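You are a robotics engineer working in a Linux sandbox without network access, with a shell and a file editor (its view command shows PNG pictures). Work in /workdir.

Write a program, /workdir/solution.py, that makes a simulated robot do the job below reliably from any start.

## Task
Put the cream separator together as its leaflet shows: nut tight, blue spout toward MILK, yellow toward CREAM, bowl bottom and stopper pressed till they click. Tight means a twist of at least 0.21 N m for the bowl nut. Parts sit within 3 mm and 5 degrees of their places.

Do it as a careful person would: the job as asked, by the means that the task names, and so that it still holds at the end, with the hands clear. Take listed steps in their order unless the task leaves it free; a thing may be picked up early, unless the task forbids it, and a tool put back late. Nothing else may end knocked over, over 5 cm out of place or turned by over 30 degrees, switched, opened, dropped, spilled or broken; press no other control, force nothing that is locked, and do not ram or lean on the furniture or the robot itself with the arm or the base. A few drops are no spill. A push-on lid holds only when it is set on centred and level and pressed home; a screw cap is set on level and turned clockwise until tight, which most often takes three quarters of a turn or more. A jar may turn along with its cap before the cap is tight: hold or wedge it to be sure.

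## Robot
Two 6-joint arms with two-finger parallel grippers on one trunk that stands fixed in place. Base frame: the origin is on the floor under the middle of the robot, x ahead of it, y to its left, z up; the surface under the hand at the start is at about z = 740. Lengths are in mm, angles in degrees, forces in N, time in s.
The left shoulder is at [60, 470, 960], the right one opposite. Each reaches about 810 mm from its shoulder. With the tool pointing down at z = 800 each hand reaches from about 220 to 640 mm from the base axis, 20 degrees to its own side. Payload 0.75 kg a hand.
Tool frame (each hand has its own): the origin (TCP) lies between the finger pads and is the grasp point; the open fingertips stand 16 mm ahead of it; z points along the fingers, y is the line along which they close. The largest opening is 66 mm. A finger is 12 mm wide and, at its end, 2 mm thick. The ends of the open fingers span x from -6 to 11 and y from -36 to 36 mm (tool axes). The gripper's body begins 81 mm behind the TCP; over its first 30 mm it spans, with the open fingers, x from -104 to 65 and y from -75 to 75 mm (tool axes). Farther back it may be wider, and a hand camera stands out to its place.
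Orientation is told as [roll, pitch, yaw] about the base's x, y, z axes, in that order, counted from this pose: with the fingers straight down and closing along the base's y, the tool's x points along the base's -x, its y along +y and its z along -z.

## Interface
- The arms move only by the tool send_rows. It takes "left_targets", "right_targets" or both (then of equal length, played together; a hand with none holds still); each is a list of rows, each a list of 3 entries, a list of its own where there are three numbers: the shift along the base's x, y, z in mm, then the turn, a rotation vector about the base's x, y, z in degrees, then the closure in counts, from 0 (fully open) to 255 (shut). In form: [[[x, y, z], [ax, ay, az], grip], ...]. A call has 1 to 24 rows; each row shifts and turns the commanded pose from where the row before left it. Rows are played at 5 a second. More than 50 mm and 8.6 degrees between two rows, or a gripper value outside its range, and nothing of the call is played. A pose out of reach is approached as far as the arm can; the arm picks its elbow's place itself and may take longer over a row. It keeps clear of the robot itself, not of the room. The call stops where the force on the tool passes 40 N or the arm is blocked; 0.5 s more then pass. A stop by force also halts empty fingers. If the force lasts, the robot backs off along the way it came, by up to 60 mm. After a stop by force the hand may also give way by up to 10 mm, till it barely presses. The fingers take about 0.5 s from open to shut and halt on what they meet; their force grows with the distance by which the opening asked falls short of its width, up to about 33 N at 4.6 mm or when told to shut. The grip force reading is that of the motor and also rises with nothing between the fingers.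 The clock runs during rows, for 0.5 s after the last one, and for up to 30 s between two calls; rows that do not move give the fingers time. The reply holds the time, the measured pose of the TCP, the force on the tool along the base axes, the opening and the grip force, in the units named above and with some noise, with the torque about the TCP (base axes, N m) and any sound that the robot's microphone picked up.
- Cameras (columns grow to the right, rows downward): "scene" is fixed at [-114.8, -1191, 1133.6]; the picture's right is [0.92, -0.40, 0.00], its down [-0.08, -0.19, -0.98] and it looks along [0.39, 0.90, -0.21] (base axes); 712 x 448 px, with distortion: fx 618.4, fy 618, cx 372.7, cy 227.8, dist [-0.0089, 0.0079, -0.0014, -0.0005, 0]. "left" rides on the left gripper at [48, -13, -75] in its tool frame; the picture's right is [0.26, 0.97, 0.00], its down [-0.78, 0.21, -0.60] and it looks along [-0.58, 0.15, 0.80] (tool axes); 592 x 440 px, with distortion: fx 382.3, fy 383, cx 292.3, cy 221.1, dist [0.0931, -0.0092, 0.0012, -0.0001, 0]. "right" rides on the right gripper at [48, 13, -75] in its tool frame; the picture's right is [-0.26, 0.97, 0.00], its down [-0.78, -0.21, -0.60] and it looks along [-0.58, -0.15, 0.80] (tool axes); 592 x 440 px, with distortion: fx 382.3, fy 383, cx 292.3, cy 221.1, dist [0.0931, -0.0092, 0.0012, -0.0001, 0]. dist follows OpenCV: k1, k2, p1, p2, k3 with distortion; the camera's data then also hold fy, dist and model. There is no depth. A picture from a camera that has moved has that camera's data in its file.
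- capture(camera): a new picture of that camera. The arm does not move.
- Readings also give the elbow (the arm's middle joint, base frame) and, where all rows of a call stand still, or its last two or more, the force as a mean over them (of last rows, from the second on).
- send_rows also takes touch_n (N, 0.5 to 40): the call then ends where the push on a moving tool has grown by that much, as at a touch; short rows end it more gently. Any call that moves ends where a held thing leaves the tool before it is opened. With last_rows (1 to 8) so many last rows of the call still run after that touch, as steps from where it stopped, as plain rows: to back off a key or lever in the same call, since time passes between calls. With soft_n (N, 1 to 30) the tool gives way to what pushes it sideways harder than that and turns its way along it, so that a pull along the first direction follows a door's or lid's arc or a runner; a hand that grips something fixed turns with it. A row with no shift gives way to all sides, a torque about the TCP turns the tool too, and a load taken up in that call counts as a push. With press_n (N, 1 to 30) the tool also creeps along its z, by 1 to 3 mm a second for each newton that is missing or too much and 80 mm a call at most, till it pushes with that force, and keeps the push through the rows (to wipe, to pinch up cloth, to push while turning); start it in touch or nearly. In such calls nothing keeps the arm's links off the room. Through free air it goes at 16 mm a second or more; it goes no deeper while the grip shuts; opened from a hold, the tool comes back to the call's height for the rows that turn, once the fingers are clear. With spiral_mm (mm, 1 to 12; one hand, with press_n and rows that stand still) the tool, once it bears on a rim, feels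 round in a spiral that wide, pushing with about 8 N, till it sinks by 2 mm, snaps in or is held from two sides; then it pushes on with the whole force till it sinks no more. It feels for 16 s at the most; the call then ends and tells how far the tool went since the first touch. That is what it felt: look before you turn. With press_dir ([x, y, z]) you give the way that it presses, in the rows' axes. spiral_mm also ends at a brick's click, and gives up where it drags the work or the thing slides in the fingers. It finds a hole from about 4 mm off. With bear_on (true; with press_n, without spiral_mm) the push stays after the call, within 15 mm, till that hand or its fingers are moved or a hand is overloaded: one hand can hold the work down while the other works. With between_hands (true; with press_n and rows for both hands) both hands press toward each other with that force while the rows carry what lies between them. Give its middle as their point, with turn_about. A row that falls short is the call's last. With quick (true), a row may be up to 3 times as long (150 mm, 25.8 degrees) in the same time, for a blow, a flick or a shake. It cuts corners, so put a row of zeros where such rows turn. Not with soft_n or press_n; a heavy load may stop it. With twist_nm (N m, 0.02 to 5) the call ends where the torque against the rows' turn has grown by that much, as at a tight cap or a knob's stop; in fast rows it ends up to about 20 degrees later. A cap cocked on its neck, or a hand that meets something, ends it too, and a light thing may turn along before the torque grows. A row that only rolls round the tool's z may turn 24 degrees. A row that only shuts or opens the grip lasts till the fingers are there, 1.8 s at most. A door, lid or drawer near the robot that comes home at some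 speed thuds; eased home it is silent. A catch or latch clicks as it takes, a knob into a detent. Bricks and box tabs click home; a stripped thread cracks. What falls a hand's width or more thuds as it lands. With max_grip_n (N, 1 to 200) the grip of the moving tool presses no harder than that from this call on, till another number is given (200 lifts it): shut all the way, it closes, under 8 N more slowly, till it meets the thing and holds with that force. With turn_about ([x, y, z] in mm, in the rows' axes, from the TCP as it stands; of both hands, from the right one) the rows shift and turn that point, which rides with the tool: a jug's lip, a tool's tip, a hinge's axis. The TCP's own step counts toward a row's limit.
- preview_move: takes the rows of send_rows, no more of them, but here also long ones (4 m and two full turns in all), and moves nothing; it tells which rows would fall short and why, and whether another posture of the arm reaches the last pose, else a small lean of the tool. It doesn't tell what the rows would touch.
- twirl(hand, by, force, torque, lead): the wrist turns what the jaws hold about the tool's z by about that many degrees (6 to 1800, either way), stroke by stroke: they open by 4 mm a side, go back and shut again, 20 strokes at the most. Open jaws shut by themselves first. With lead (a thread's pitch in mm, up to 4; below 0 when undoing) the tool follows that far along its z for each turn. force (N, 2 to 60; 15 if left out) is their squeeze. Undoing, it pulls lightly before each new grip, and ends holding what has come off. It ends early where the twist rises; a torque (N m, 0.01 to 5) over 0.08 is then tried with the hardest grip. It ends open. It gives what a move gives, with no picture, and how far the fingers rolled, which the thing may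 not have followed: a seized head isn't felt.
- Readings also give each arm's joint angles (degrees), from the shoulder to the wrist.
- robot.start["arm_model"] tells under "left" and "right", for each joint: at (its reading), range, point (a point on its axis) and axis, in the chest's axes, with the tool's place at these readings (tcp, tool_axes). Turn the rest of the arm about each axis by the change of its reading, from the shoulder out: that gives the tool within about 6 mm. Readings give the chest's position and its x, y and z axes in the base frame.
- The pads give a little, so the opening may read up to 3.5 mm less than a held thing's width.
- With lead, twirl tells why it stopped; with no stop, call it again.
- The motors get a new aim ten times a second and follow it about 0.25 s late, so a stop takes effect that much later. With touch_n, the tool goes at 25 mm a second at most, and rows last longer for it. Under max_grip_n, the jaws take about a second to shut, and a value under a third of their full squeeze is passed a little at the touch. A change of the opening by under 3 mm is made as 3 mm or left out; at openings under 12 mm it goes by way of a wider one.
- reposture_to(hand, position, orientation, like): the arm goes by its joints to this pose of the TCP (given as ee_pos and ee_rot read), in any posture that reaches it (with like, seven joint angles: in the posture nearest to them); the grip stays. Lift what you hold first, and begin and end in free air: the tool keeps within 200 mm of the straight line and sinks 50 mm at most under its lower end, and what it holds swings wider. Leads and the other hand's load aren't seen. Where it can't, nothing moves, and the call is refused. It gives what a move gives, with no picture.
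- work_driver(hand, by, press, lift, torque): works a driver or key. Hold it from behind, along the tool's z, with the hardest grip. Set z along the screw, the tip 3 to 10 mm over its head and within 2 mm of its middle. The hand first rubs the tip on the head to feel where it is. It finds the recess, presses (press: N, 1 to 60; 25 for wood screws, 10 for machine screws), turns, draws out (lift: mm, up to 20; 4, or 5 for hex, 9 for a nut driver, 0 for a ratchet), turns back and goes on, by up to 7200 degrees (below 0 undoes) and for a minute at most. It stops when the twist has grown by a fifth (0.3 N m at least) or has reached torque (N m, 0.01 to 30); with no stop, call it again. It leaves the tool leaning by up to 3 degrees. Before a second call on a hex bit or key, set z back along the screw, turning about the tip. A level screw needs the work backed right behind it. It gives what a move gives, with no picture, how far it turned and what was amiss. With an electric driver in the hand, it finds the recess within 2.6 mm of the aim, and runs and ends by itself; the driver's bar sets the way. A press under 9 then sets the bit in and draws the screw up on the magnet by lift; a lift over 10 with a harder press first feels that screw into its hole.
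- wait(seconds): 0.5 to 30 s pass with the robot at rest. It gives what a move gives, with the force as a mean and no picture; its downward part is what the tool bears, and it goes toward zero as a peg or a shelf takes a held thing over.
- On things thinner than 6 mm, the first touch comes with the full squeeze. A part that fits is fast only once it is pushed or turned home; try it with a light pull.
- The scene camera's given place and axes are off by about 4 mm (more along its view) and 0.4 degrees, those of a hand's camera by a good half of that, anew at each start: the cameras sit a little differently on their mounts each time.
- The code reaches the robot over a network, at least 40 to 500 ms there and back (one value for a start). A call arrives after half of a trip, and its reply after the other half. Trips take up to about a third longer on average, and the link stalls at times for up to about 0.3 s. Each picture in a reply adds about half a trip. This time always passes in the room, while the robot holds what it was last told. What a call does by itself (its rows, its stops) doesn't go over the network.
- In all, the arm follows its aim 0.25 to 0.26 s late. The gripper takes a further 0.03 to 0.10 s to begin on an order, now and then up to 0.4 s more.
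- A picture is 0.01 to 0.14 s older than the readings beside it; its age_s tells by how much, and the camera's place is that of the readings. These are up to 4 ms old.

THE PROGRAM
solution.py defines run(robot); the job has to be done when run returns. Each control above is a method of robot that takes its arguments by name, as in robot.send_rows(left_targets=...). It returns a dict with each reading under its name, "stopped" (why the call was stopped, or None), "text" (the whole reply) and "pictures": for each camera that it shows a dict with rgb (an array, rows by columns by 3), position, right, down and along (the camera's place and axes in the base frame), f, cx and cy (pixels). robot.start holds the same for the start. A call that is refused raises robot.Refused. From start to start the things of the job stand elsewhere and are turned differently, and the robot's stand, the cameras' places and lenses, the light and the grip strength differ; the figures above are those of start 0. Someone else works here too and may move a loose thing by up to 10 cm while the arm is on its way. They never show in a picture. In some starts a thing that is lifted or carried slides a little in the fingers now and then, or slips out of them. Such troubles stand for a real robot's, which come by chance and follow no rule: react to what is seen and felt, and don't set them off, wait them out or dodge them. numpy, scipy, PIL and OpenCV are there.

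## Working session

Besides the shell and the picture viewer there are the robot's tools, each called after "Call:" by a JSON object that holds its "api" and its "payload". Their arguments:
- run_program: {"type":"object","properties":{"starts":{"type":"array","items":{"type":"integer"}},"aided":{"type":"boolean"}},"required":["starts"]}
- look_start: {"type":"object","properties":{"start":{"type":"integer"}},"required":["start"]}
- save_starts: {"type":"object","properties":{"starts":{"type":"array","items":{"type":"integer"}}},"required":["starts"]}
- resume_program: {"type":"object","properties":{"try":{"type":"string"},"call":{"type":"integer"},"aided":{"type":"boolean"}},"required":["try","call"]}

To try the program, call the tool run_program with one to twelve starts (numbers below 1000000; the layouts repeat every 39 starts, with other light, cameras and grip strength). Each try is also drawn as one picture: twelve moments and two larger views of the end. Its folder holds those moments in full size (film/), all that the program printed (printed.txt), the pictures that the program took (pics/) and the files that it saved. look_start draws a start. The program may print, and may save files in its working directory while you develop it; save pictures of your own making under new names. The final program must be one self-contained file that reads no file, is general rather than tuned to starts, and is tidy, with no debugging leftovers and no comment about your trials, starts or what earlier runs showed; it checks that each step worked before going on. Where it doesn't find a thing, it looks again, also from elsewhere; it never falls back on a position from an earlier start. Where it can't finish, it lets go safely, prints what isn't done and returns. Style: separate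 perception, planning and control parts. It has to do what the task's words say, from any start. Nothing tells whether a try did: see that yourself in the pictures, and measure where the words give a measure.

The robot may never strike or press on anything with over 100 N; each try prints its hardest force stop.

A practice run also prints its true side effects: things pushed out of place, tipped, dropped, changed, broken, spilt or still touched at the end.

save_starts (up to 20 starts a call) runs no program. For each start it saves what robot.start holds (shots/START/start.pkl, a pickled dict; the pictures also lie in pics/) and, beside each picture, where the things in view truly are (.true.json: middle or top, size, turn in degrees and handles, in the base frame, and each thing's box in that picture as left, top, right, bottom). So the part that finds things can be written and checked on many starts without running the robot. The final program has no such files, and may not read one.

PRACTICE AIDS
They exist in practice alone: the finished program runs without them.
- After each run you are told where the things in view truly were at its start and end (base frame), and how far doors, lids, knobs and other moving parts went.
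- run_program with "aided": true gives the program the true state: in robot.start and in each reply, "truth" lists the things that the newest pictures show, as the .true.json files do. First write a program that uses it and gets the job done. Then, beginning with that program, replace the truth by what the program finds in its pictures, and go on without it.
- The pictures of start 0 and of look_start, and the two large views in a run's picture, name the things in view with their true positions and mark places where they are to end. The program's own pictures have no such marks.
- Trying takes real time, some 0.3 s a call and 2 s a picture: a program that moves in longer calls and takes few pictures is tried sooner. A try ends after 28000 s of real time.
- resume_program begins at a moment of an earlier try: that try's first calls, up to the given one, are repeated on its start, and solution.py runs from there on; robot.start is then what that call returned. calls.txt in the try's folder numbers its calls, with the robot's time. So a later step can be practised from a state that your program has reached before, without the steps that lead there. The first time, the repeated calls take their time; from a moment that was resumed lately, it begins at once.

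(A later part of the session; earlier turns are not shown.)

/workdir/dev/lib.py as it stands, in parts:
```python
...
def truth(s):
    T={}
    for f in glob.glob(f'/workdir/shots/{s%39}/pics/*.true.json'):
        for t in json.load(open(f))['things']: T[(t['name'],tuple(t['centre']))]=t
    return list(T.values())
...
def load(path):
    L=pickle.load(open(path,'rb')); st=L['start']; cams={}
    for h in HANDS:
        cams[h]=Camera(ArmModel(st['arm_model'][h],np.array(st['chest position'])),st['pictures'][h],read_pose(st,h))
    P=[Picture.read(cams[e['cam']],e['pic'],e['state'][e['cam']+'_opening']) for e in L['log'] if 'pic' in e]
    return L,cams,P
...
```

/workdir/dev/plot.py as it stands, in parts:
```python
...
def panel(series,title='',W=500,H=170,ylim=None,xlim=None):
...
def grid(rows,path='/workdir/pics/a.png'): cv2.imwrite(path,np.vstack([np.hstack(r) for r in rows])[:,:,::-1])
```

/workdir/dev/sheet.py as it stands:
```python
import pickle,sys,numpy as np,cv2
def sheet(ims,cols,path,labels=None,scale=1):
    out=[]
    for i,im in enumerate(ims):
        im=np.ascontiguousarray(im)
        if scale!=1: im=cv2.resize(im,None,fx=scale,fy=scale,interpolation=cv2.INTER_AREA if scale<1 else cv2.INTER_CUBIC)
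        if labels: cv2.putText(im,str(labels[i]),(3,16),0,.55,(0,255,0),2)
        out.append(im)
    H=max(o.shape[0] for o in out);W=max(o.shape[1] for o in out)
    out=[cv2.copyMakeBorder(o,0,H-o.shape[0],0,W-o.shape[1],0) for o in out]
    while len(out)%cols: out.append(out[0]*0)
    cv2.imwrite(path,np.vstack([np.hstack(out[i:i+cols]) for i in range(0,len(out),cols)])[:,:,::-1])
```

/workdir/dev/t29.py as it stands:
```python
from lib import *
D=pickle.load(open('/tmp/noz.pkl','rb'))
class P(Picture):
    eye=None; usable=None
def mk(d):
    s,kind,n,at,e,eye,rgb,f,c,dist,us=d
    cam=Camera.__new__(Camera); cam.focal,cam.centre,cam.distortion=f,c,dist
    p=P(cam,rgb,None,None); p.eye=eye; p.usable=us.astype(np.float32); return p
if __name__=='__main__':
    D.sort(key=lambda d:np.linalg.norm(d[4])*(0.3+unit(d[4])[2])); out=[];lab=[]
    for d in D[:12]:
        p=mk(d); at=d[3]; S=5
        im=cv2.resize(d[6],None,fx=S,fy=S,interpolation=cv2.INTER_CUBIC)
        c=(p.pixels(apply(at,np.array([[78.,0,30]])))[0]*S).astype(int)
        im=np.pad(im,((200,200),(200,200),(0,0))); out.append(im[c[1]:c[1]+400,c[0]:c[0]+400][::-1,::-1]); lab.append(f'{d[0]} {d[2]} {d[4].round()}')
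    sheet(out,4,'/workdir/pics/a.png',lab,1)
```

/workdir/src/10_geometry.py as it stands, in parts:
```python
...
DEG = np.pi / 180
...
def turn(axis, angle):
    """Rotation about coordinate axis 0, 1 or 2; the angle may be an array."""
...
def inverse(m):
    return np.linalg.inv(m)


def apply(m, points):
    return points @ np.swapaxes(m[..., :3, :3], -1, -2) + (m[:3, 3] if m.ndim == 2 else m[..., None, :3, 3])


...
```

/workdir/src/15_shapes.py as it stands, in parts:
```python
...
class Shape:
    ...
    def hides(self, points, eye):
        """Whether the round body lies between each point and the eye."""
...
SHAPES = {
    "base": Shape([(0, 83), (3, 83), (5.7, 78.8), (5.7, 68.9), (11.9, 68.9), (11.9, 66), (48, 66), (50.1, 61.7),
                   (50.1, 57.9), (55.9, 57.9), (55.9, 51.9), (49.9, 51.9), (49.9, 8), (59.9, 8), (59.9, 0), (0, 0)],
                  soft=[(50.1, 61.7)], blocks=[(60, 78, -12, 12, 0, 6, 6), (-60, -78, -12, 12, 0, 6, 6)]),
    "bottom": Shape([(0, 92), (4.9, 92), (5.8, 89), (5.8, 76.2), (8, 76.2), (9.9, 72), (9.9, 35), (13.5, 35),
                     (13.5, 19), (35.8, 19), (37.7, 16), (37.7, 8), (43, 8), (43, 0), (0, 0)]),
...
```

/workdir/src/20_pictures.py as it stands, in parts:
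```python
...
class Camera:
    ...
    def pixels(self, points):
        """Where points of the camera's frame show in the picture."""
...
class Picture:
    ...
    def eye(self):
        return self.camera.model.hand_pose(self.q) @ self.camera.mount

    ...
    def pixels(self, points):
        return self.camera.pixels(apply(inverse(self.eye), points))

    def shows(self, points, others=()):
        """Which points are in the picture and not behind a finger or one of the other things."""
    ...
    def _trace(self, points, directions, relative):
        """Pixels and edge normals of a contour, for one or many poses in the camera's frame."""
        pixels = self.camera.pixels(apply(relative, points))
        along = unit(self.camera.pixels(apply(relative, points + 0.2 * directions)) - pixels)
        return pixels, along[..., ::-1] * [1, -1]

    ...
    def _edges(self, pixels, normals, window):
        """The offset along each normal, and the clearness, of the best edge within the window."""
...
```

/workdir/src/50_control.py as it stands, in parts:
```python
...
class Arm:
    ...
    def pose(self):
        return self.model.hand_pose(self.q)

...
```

View /workdir/pics/a.png

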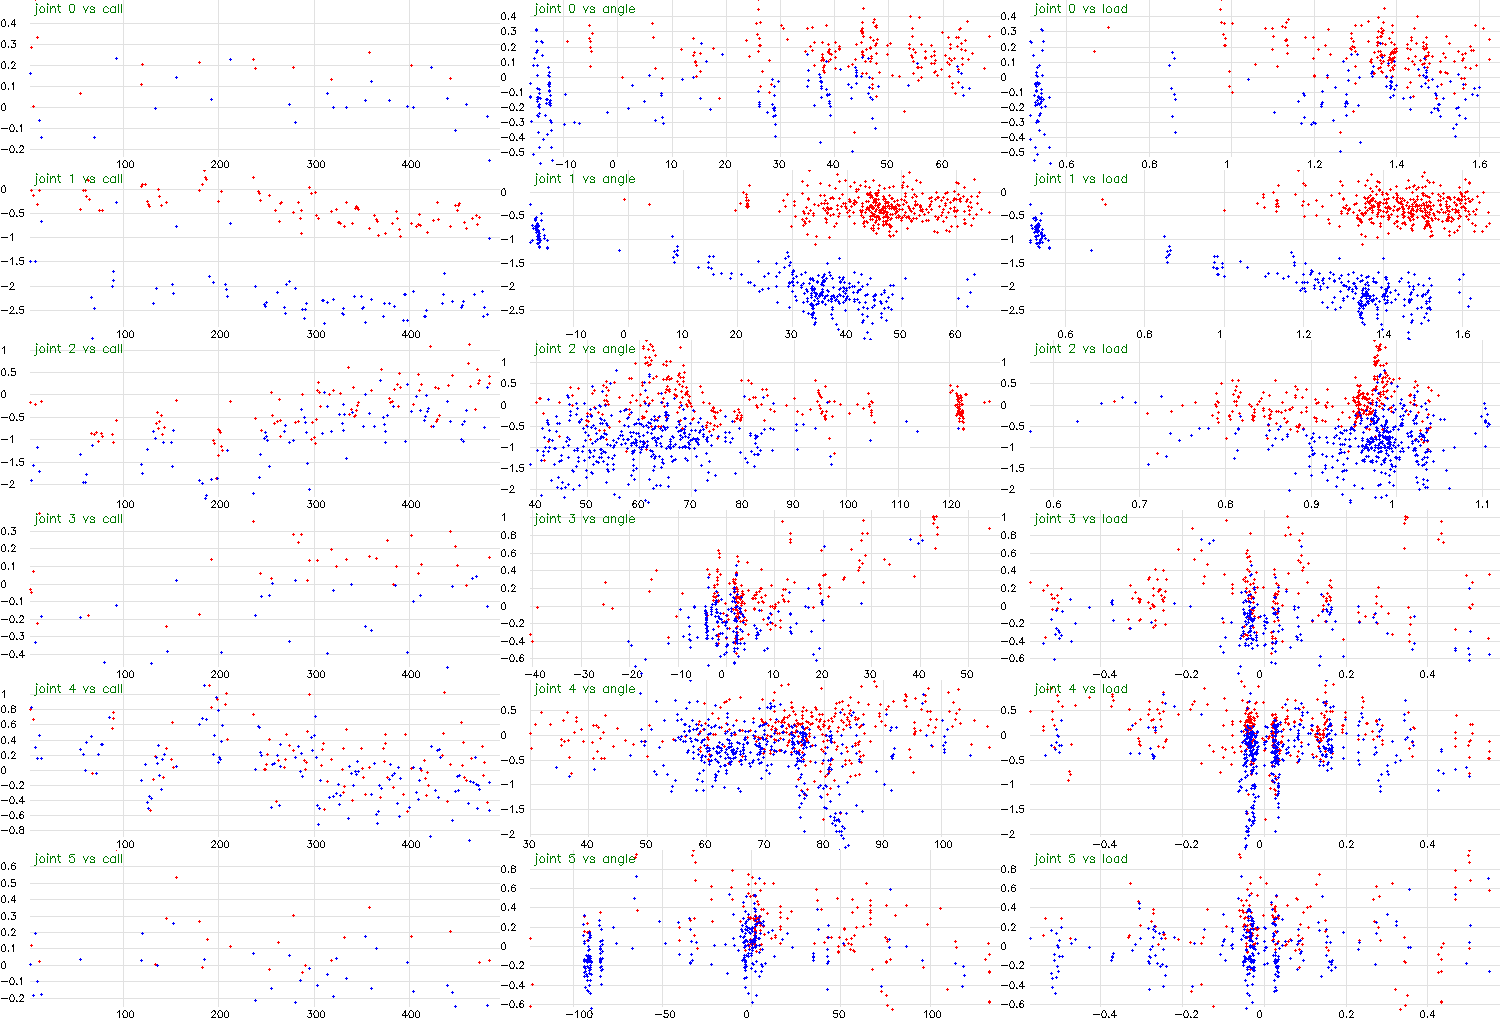

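```bash
cd /workdir/dev && export OMP_NUM_THREADS=1 && cat > sv4.py <<'EOF'
from lib import *
from plot import *
import scipy.sparse as sp, scipy.sparse.linalg as sl
R,X=pickle.load(open('/tmp/sv2.pkl','rb'))
R=[e for e in R if len(e['c'])>1 and not np.isnan(e['c']).any() and not(e['step']=='bowl nut' and e['held'])]
cnt={}; 
for e in R:
    key=(e['s'],e['side'],e['seg']); e['i']=cnt[key]=cnt.get(key,-1)+1; e['key']=key
K=25; base={}; tot=48
for k,v in cnt.items(): base[k]=tot; tot+=6*(v//K+2)
def feats(e,j):
    ld=np.zeros(6); ld[[1,2,4]]=e['load']; q=e['q1']; ld[3]=np.sin(q[1]+q[2])*np.sin(q[4])*np.sin(q[3]); w=e['way'][j]
    return [ld[j],w,w*abs(ld[j]),e['load'][1]*(j==1),e['held']*e['load'][0]*(j==1)+e['held']*(j==2),0,0,0]
I=[];J=[];V=[];y=[];info=[]
for e in R:
    for j in range(6):
        if e['run'][j]>1*DEG and e['way'][j]*(e['q1'][j]-e['q0'][j])>.6*DEG and abs(e['F'][2])<5:
            r=len(y); k,f=divmod(e['i'],K); f/=K; g=-e['J'][j]/DEG*[1,1,1,DEG,DEG,DEG]; b=base[e['key']]+6*k
            I+=[r]*20; J+=list(range(8*j,8*j+8))+list(range(b,b+12)); V+=feats(e,j)+list(g*(1-f))+list(g*f); y.append(e['lead'][j]/DEG); info.append(j)
N=len(y)
for k,v in cnt.items():
    for b in range(v//K+1):
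        for c in range(6):
            r=len(y); s=.1/(1 if c<3 else .15); I+=[r,r]; J+=[base[k]+6*b+c,base[k]+6*b+6+c]; V+=[s,-s]; y.append(0)
A=sp.csr_matrix((V,(I,J)),shape=(len(y),tot)); y=np.array(y); w=np.ones(len(y)); info=np.array(info)
for it in range(8):
    x=sl.spsolve((A.T@sp.diags(w)@A+1e-5*sp.eye(tot)).tocsc(),A.T@(w*y)); r=y-A@x; w[:N]=1/(1+(r[:N]/.12)**2)
X=x[:48].reshape(6,8); print(X)
for j in range(6): k=info==j; print(j,k.sum(),(1.48*np.median(abs(r[:N][k]))).round(3),np.percentile(abs(r[:N][k]),95).round(3))
for key in [(8,'right',0),(22,'right',0),(13,'left',0)]: print(key); print(x[base[key]:base[key]+6*(cnt[key]//K+2)].reshape(-1,6).T.round(1))
for e in R:
    k,f=divmod(e['i'],K); f/=K; b=base[e['key']]+6*k; o=e['J']@((x[b:b+6]*(1-f)+x[b+6:b+12]*f)*[1,1,1,DEG,DEG,DEG])
    F=np.array([feats(e,j) for j in range(6)]); sag=(F*X)[:,[0,3,4]].sum(1)*DEG
    e['band']=(X[:,1]+X[:,2]*abs(F[:,0]))*DEG; e['c']=e['c']+o-sag; e['lead']=e['lead']+o-sag; e['lead0']=e['lead0']+o-sag
pickle.dump(R,open('/tmp/sv4.pkl','wb'))
rows=[]
for j in range(6):
    S=[[],[],[]]
    for wy,col in((1,(255,0,0)),(-1,(0,0,255))):
        k=[e for e in R if e['way'][j]==wy and abs(e['F'][2])<5]
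        want=np.array([wy*(e['c'][-1,j]-e['q0'][j])-e['band'][j] for e in k])/DEG; got=np.array([wy*(e['q1'][j]-e['q0'][j]) for e in k])/DEG
        last=np.array([wy*(e['c'][-1,j]-e['c'][-2,j]) for e in k])/DEG; nr=np.array([len(e['c'])-1 for e in k])
        a=nr==1; S[0].append((want[a],(got-want)[a],col)); a=(nr>1); S[1].append((want[a],(got-want)[a],col))
        a=want>1; S[2].append((last[a],(got-want)[a],col))
    rows.append([panel(s,f'joint {j} overshoot vs '+t,xlim=xl,ylim=(-.6,.6)) for s,t,xl in zip(S,('wanted, 1 row','wanted, more rows','last row'),((-.5,2),(-.5,4),(0,2)))])
grid(rows)
EOF
python sv4.py
```

```text
[[ 0.    0.13  0.    0.    0.    0.    0.    0.  ]
 [-0.98  0.22  0.52  0.19 -0.08  0.    0.    0.  ]
 [-0.5   0.21  0.19  0.    0.03  0.    0.    0.  ]
 [ 0.62  0.1   0.41  0.    0.    0.    0.    0.  ]
 [-0.13  0.19  0.05  0.    0.    0.    0.    0.  ]
 [ 0.    0.1   0.    0.    0.    0.    0.    0.  ]]
0 649 0.124 0.414
1 1317 0.159 0.453
2 1392 0.275 0.863
3 508 0.147 0.622
4 1705 0.273 0.856
5 781 0.178 0.593
(8, 'right', 0)
[[-0.2 -0.7 -0.1 -0.1 -0.2  0.7  1.1  1.3  1.8  1.7  1.5  1.4  1.9]
 [ 0.2 -1.2 -0.9 -1.4 -0.6 -0.6 -0.3 -0.3 -0.3 -0.2 -0.4 -0.5  0.1]
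 [-1.2 -0.6 -0.   0.3  0.2 -0.1 -0.  -0.  -0.5  0.4  0.9  1.1  0.8]
 [ 0.2  0.1  0.   0.1  0.1  0.   0.   0.   0.1  0.1  0.   0.  -0. ]
 [-0.  -0.   0.  -0.1 -0.  -0.1 -0.1 -0.1 -0.1 -0.1 -0.2 -0.2 -0.2]
 [-0.2 -0.  -0.  -0.  -0.2 -0.1 -0.1 -0.1 -0.1 -0.1 -0.1 -0.2 -0.2]]
(22, 'right', 0)
[[-0.5 -0.3  0.3  0.7  0.9  0.7  0.8  0.9  0.7  1.   0.9]
 [-0.1  0.1 -0.1  0.   0.  -0.2 -0.9  0.   0.  -0.8 -0.8]
 [-0.5 -0.4 -0.8 -0.3  0.2 -0.3  0.9  1.2  2.5  4.4  5. ]
 [ 0.1  0.   0.  -0.   0.   0.   0.   0.1  0.1 -0.  -0. ]
 [-0.   0.   0.  -0.1 -0.1 -0.1  0.   0.   0.   0.2  0.2]
 [ 0.2  0.  -0.1 -0.1  0.1 -0.  -0.  -0.1 -0.2 -0.2 -0.1]]
(13, 'left', 0)
[[-0.6 -0.1 -0.7 -0.9 -0.2 -0.7  0.1  0.   0.1  0.6  0.3  0.2 -0.4]
 [ 0.6  0.6  1.3  0.7  0.5  0.2 -1.  -0.4 -0.2 -0.1  0.2  0.2  1. ]
 [-0.2  0.6  0.  -0.2 -0.3 -0.6 -0.1 -0.7 -0.9 -1.  -0.7 -0.9 -1.1]
 [-0.1 -0.1 -0.2 -0.  -0.   0.   0.1  0.1  0.1  0.1  0.1 -0.  -0.1]
 [ 0.1  0.1  0.   0.1  0.1  0.   0.1  0.2  0.1  0.1  0.1  0.1  0. ]
 [ 0.2  0.  -0.   0.1  0.1  0.1  0.1  0.1  0.  -0.1 -0.1 -0.1 -0.1]]
```

View /workdir/pics/a.png

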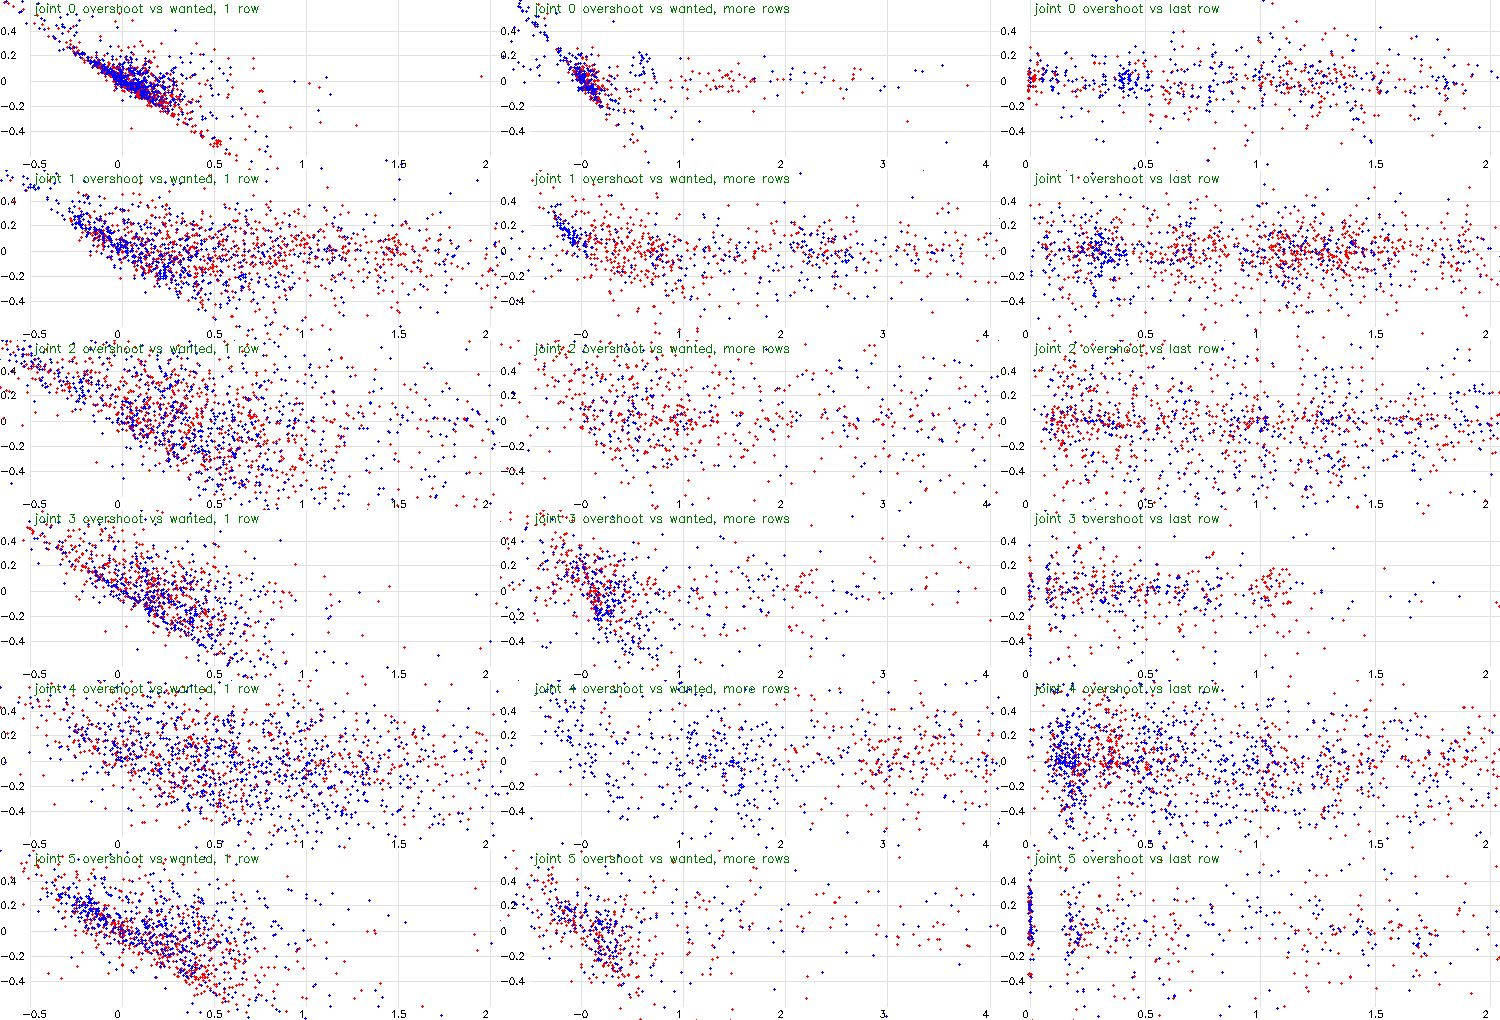

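```bash
cd /workdir/dev && export OMP_NUM_THREADS=1 && cat > sv5.py <<'EOF'
from lib import *
R=pickle.load(open('/tmp/sv4.pkl','rb'))
def ok(e,js): return all(e['run'][j]>1*DEG and e['way'][j]*(e['q1'][j]-e['q0'][j])>.6*DEG for j in js) and abs(e['F'][2])<5
for e in R: e['r']=(e['lead']-e['way']*e['band'])/DEG
K=[e for e in R if ok(e,(1,2,4))]; M=np.array([e['r'][[1,2,4]] for e in K]); print(len(K)); print(np.corrcoef(M.T),M.std(0))
for j in (1,2,4):
    P=np.array([(a['r'][j],b['r'][j]) for a,b in zip(R,R[1:]) if a['key']==b['key'] and ok(a,[j]) and ok(b,[j])]); print(j,len(P),np.corrcoef(P.T)[0,1],1.48*np.median(abs(P[:,0]-P[:,1])))
for e in R:
    if e['key']==(8,'right',0) and 280<=e['n']<=330: print(e['n'],len(e['c'])-1,int(e['held']),'q',(e['q1']/DEG)[[0,1,2,4]].round(1),'dq',((e['q1']-e['q0'])/DEG)[[0,1,2,4]],'lead',(e['lead']/DEG)[[0,1,2,4]],'F',e['F'])
EOF
python sv5.py
```

```text
782
[[ 1.   -0.77  0.61]
 [-0.77  1.   -0.78]
 [ 0.61 -0.78  1.  ]] [0.24 0.41 0.45]
1 724 0.3827033965960148 0.210124544397003
2 741 0.320241451797346 0.4200402630528649
4 1010 0.597916653034909 0.35054427583622005
280 5 0 q [46.4 42.4 52.4 76.2] dq [ -0.27  -2.39   9.79 -19.09] lead [-0.15 -0.84 -0.    0.05] F [5. 5. 0.]
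282 1 0 q [46.3 42.4 52.3 76.4] dq [-0.06  0.01 -0.03  0.22] lead [-0.09 -0.84  0.02 -0.17] F [-0.8 -0.5 -1.9]
283 3 0 q [46.1 45.6 53.3 71.9] dq [-0.22  3.17  0.98 -4.53] lead [-0.06  0.99 -0.03  0.2 ] F [0.8 0.1 0.7]
285 1 0 q [46.1 47.  53.2 71. ] dq [-0.04  1.43 -0.08 -0.96] lead [-0.16  0.68  0.17 -0.12] F [-1.4 -0.1  0.2]
286 1 0 q [46.1 47.3 53.5 69.9] dq [-0.01  0.27  0.25 -1.1 ] lead [-0.23  0.86  0.07  0.13] F [0.7 0.8 1.4]
287 1 0 q [46.  48.4 52.5 70.1] dq [-0.1   1.08 -0.98  0.21] lead [-0.18  0.4   0.2  -0.4 ] F [-4.5 -4.  -0.8]
288 1 0 q [45.9 48.  53.3 69.6] dq [-0.01 -0.37  0.86 -0.47] lead [ 0.13 -1.17  0.52 -0.15] F [ 5.3  4.2 -1.6]
289 1 1 q [46.2 47.7 53.9 69.2] dq [ 0.24 -0.3   0.53 -0.34] lead [-0.11 -0.76 -0.04  0.19] F [ 5.   4.6 -0.4]
290 4 1 q [46.2 47.  51.3 72.8] dq [-0.02 -0.72 -2.53  3.55] lead [-0.09 -1.24 -0.04  0.08] F [ 2.5  3.  -3.7]
291 4 1 q [46.2 45.9 48.6 76.4] dq [-0.02 -1.08 -2.71  3.6 ] lead [-0.07 -1.03 -0.17 -0.04] F [-0.5  0.7 -2.5]
292 4 1 q [46.2 45.6 45.3 80.1] dq [ 0.03 -0.29 -3.31  3.7 ] lead [ 0.08 -0.91 -0.42  0.06] F [-0.5  0.1 -1.6]
293 4 1 q [46.2 45.8 41.4 84. ] dq [-0.02  0.16 -3.92  3.87] lead [ 0.1   0.99 -1.12  0.48] F [-4.8 -5.3 -1.4]
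295 1 1 q [45.9 46.  40.5 84.5] dq [-0.23  0.25 -0.9   0.54] lead [-0.11  1.54 -1.73  0.99] F [-5.  -4.9 -1.9]
297 1 1 q [45.9 46.5 41.5 83.3] dq [-0.03  0.42  1.03 -1.16] lead [-0.08  1.41 -0.62  0.43] F [1.8 1.5 2. ]
298 4 1 q [45.9 46.3 46.5 78.3] dq [-0.   -0.18  4.95 -5.07] lead [-0.08  1.22 -0.25  0.26] F [0.5 1.1 1.5]
300 1 1 q [45.9 46.3 47.8 77. ] dq [-0.02  0.02  1.34 -1.26] lead [-0.06  1.41 -0.59  0.46] F [0.9 0.8 0.5]
301 3 1 q [45.9 46.6 48.8 75.7] dq [ 0.06  0.27  0.96 -1.33] lead [ 0.05  1.45 -0.73  0.73] F [1.  0.1 2.1]
302 4 1 q [46.  47.3 49.6 74.6] dq [ 0.08  0.73  0.83 -1.07] lead [-0.2   0.99 -0.22  0.19] F [-2.9 -2.6 -0.2]
303 4 1 q [45.9 47.5 50.5 73.3] dq [-0.08  0.22  0.9  -1.31] lead [-0.22  0.92  0.4  -0.44] F [-0.5 -0.1  1.5]
304 4 1 q [45.9 47.8 51.1 72.5] dq [-0.03  0.25  0.54 -0.79] lead [-0.2   0.94  0.6  -0.68] F [0.2 0.3 1.2]
305 3 1 q [45.9 47.8 51.7 71.8] dq [ 0.    0.03  0.65 -0.77] lead [-0.21  1.07  0.36 -0.48] F [0.2 0.6 0.4]
306 1 1 q [46.  47.9 52.1 71.3] dq [ 0.06  0.06  0.35 -0.43] lead [-0.26  1.07  0.06 -0.1 ] F [0.6 1.8 1.9]
307 1 1 q [46.  48.  51.8 71.7] dq [ 0.02  0.13 -0.24  0.4 ] lead [-0.02  0.03 -0.38  0.09] F [-2.  -1.  -2.5]
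308 1 0 q [46.  47.9 52.  71.5] dq [-0.01 -0.1   0.17 -0.27] lead [-0.01  0.   -0.52  0.36] F [ 2.1  1.5 -0.7]
309 1 0 q [45.9 47.2 51.5 72.7] dq [-0.07 -0.66 -0.47  1.23] lead [ 0.06 -0.91 -0.52  0.3 ] F [ 0.3  0.3 -1.5]
310 1 0 q [45.9 46.1 51.6 73.8] dq [-0.04 -1.15  0.12  1.13] lead [ 0.19 -0.91 -0.06  0.39] F [ 3.7  3.5 -1.3]
311 3 0 q [46.  44.6 49.4 77.7] dq [ 0.11 -1.52 -2.26  3.88] lead [ 0.16 -1.39  0.38 -0.49] F [-0.4  0.5 -1.8]
312 1 0 q [46.1 43.9 49.6 77.2] dq [ 0.1  -0.64  0.24 -0.51] lead [ 0.05 -0.73  0.11  0.04] F [4.  4.5 0.8]
314 14 0 q [43.9 42.3 46.7 85.8] dq [-2.17 -1.63 -2.95  8.66] lead [-0.02 -0.95  0.02 -0.11] F [ 2.8  2.7 -0.9]
316 1 0 q [43.9 42.1 47.  85.5] dq [-0.01 -0.17  0.31 -0.35] lead [ 0.04 -0.14  0.27 -0.32] F [3.  3.5 0.7]
318 17 0 q [46.7 44.6 42.6 95.3] dq [ 2.83  2.44 -4.33  9.77] lead [ 0.04  0.93 -0.55  0.17] F [-4.7 -5.  -1.4]
320 5 0 q [46.4 41.8 53.1 75.7] dq [ -0.33  -2.76  10.49 -19.61] lead [-0.09 -0.92  0.44 -0.33] F [5.1 5.9 0.3]
322 1 0 q [46.4 41.7 53.3 75.5] dq [-0.02 -0.1   0.14 -0.14] lead [-0.08 -0.82  0.3  -0.19] F [ 2.2  2.2 -1.3]
323 3 0 q [46.2 45.2 54.  71.6] dq [-0.15  3.5   0.69 -3.96] lead [-0.2   0.98  0.22 -0.28] F [-0.3 -0.2  0.7]
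325 1 0 q [46.  46.7 54.1 70.1] dq [-0.24  1.48  0.18 -1.44] lead [-0.22  0.71  0.08 -0.16] F [ 0.2 -0.1 -0.2]
326 1 0 q [45.9 47.1 53.7 69.7] dq [-0.07  0.45 -0.47 -0.37] lead [-0.15  0.72 -0.11 -0.42] F [-3.  -4.4  0.8]
327 1 0 q [45.9 47.6 54.1 68.9] dq [-0.01  0.54  0.39 -0.81] lead [ 0.15  0.71  0.34 -0.31] F [-2.9 -3.1  0.2]
328 1 1 q [46.1 47.7 53.8 69.1] dq [ 0.17  0.08 -0.26  0.18] lead [-0.03  0.77  0.57 -0.48] F [0.4 0.  0.8]
329 4 1 q [46.1 46.8 51.6 72.4] dq [-0.02 -0.91 -2.17  3.28] lead [-0.01 -1.04 -0.35  0.04] F [ 0.8  1.7 -2.3]
330 4 1 q [46.1 46.1 48.3 76.2] dq [-0.   -0.69 -3.3   3.79] lead [-0.01 -1.06  0.05 -0.25] F [ 0.1  0.1 -2.6]
```

```bash
cd /workdir
cd dev && export OMP_NUM_THREADS=1 && cat > t31.py <<'EOF'
from t29 import *
from plot import *
for kind,H in(('blue',65),('yellow',53)):
  for r,z in((45.8,H),(49.1,H),(54.9,H-7)):
    A=[];O=[];W=[]
    for d in D:
        if d[1]!=kind or np.linalg.norm(d[4])>330: continue
        t={t['name']:t for t in truth(d[0])}['blue milk spout' if kind=='blue' else 'yellow cream spout']
        p=mk(d); at=pose(d[3][:3,3],turn(2,(t['yaw']+180*(kind=='blue'))*DEG)); a=np.arange(0,360,1)*DEG
        X=np.c_[r*np.cos(a),r*np.sin(a),0*a+z]; Dd=np.c_[-np.sin(a),np.cos(a),0*a]
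        ok=p.shows(apply(at,X))&~SHAPES[kind].hides(X,apply(inverse(at),p.eye[:3,3]))
        px,nr=p._trace(X,Dd,inverse(p.eye)@at); off,cl=p._edges(px,nr,2.5)
        per=((p.pixels(apply(at,X*[1+1/r,1+1/r,1]))-px)*nr).sum(1); o=off/per; w=ok*cl*per**2*(abs(o)<1.2)
        o=o-ndimage.gaussian_filter1d(o*w,15,mode='wrap')/(1e-6+ndimage.gaussian_filter1d(w,15,mode='wrap')); A.append(a);O.append(o);W.append(w)
    a,o,w=map(np.concatenate,(A,O,W)); S={n:2*(w*o*np.exp(1j*n*a)).sum()/w.sum() for n in range(8,49)}
    best=sorted(S,key=lambda n:-abs(S[n]))[:3]; print(kind,r,[(n,round(abs(S[n]),2),'corner at',round(np.angle(S[n])/n/DEG,1)) for n in best])
EOF
python t31.py
```

```text
blue 45.8 [(40, np.float64(0.04), 'corner at', np.float64(-0.0)), (39, np.float64(0.01), 'corner at', np.float64(-1.4)), (11, np.float64(0.01), 'corner at', np.float64(-5.4))]
blue 49.1 [(40, np.float64(0.05), 'corner at', np.float64(0.1)), (41, np.float64(0.02), 'corner at', np.float64(0.9)), (39, np.float64(0.02), 'corner at', np.float64(-0.3))]
blue 54.9 [(40, np.float64(0.05), 'corner at', np.float64(0.2)), (8, np.float64(0.03), 'corner at', np.float64(-12.8)), (11, np.float64(0.03), 'corner at', np.float64(-4.7))]
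yellow 45.8 [(40, np.float64(0.04), 'corner at', np.float64(-0.1)), (8, np.float64(0.01), 'corner at', np.float64(1.7)), (12, np.float64(0.01), 'corner at', np.float64(4.8))]
yellow 49.1 [(40, np.float64(0.04), 'corner at', np.float64(-0.1)), (13, np.float64(0.01), 'corner at', np.float64(3.7)), (41, np.float64(0.01), 'corner at', np.float64(-0.0))]
yellow 54.9 [(40, np.float64(0.05), 'corner at', np.float64(-0.1)), (10, np.float64(0.02), 'corner at', np.float64(17.8)), (16, np.float64(0.01), 'corner at', np.float64(-11.2))]
```

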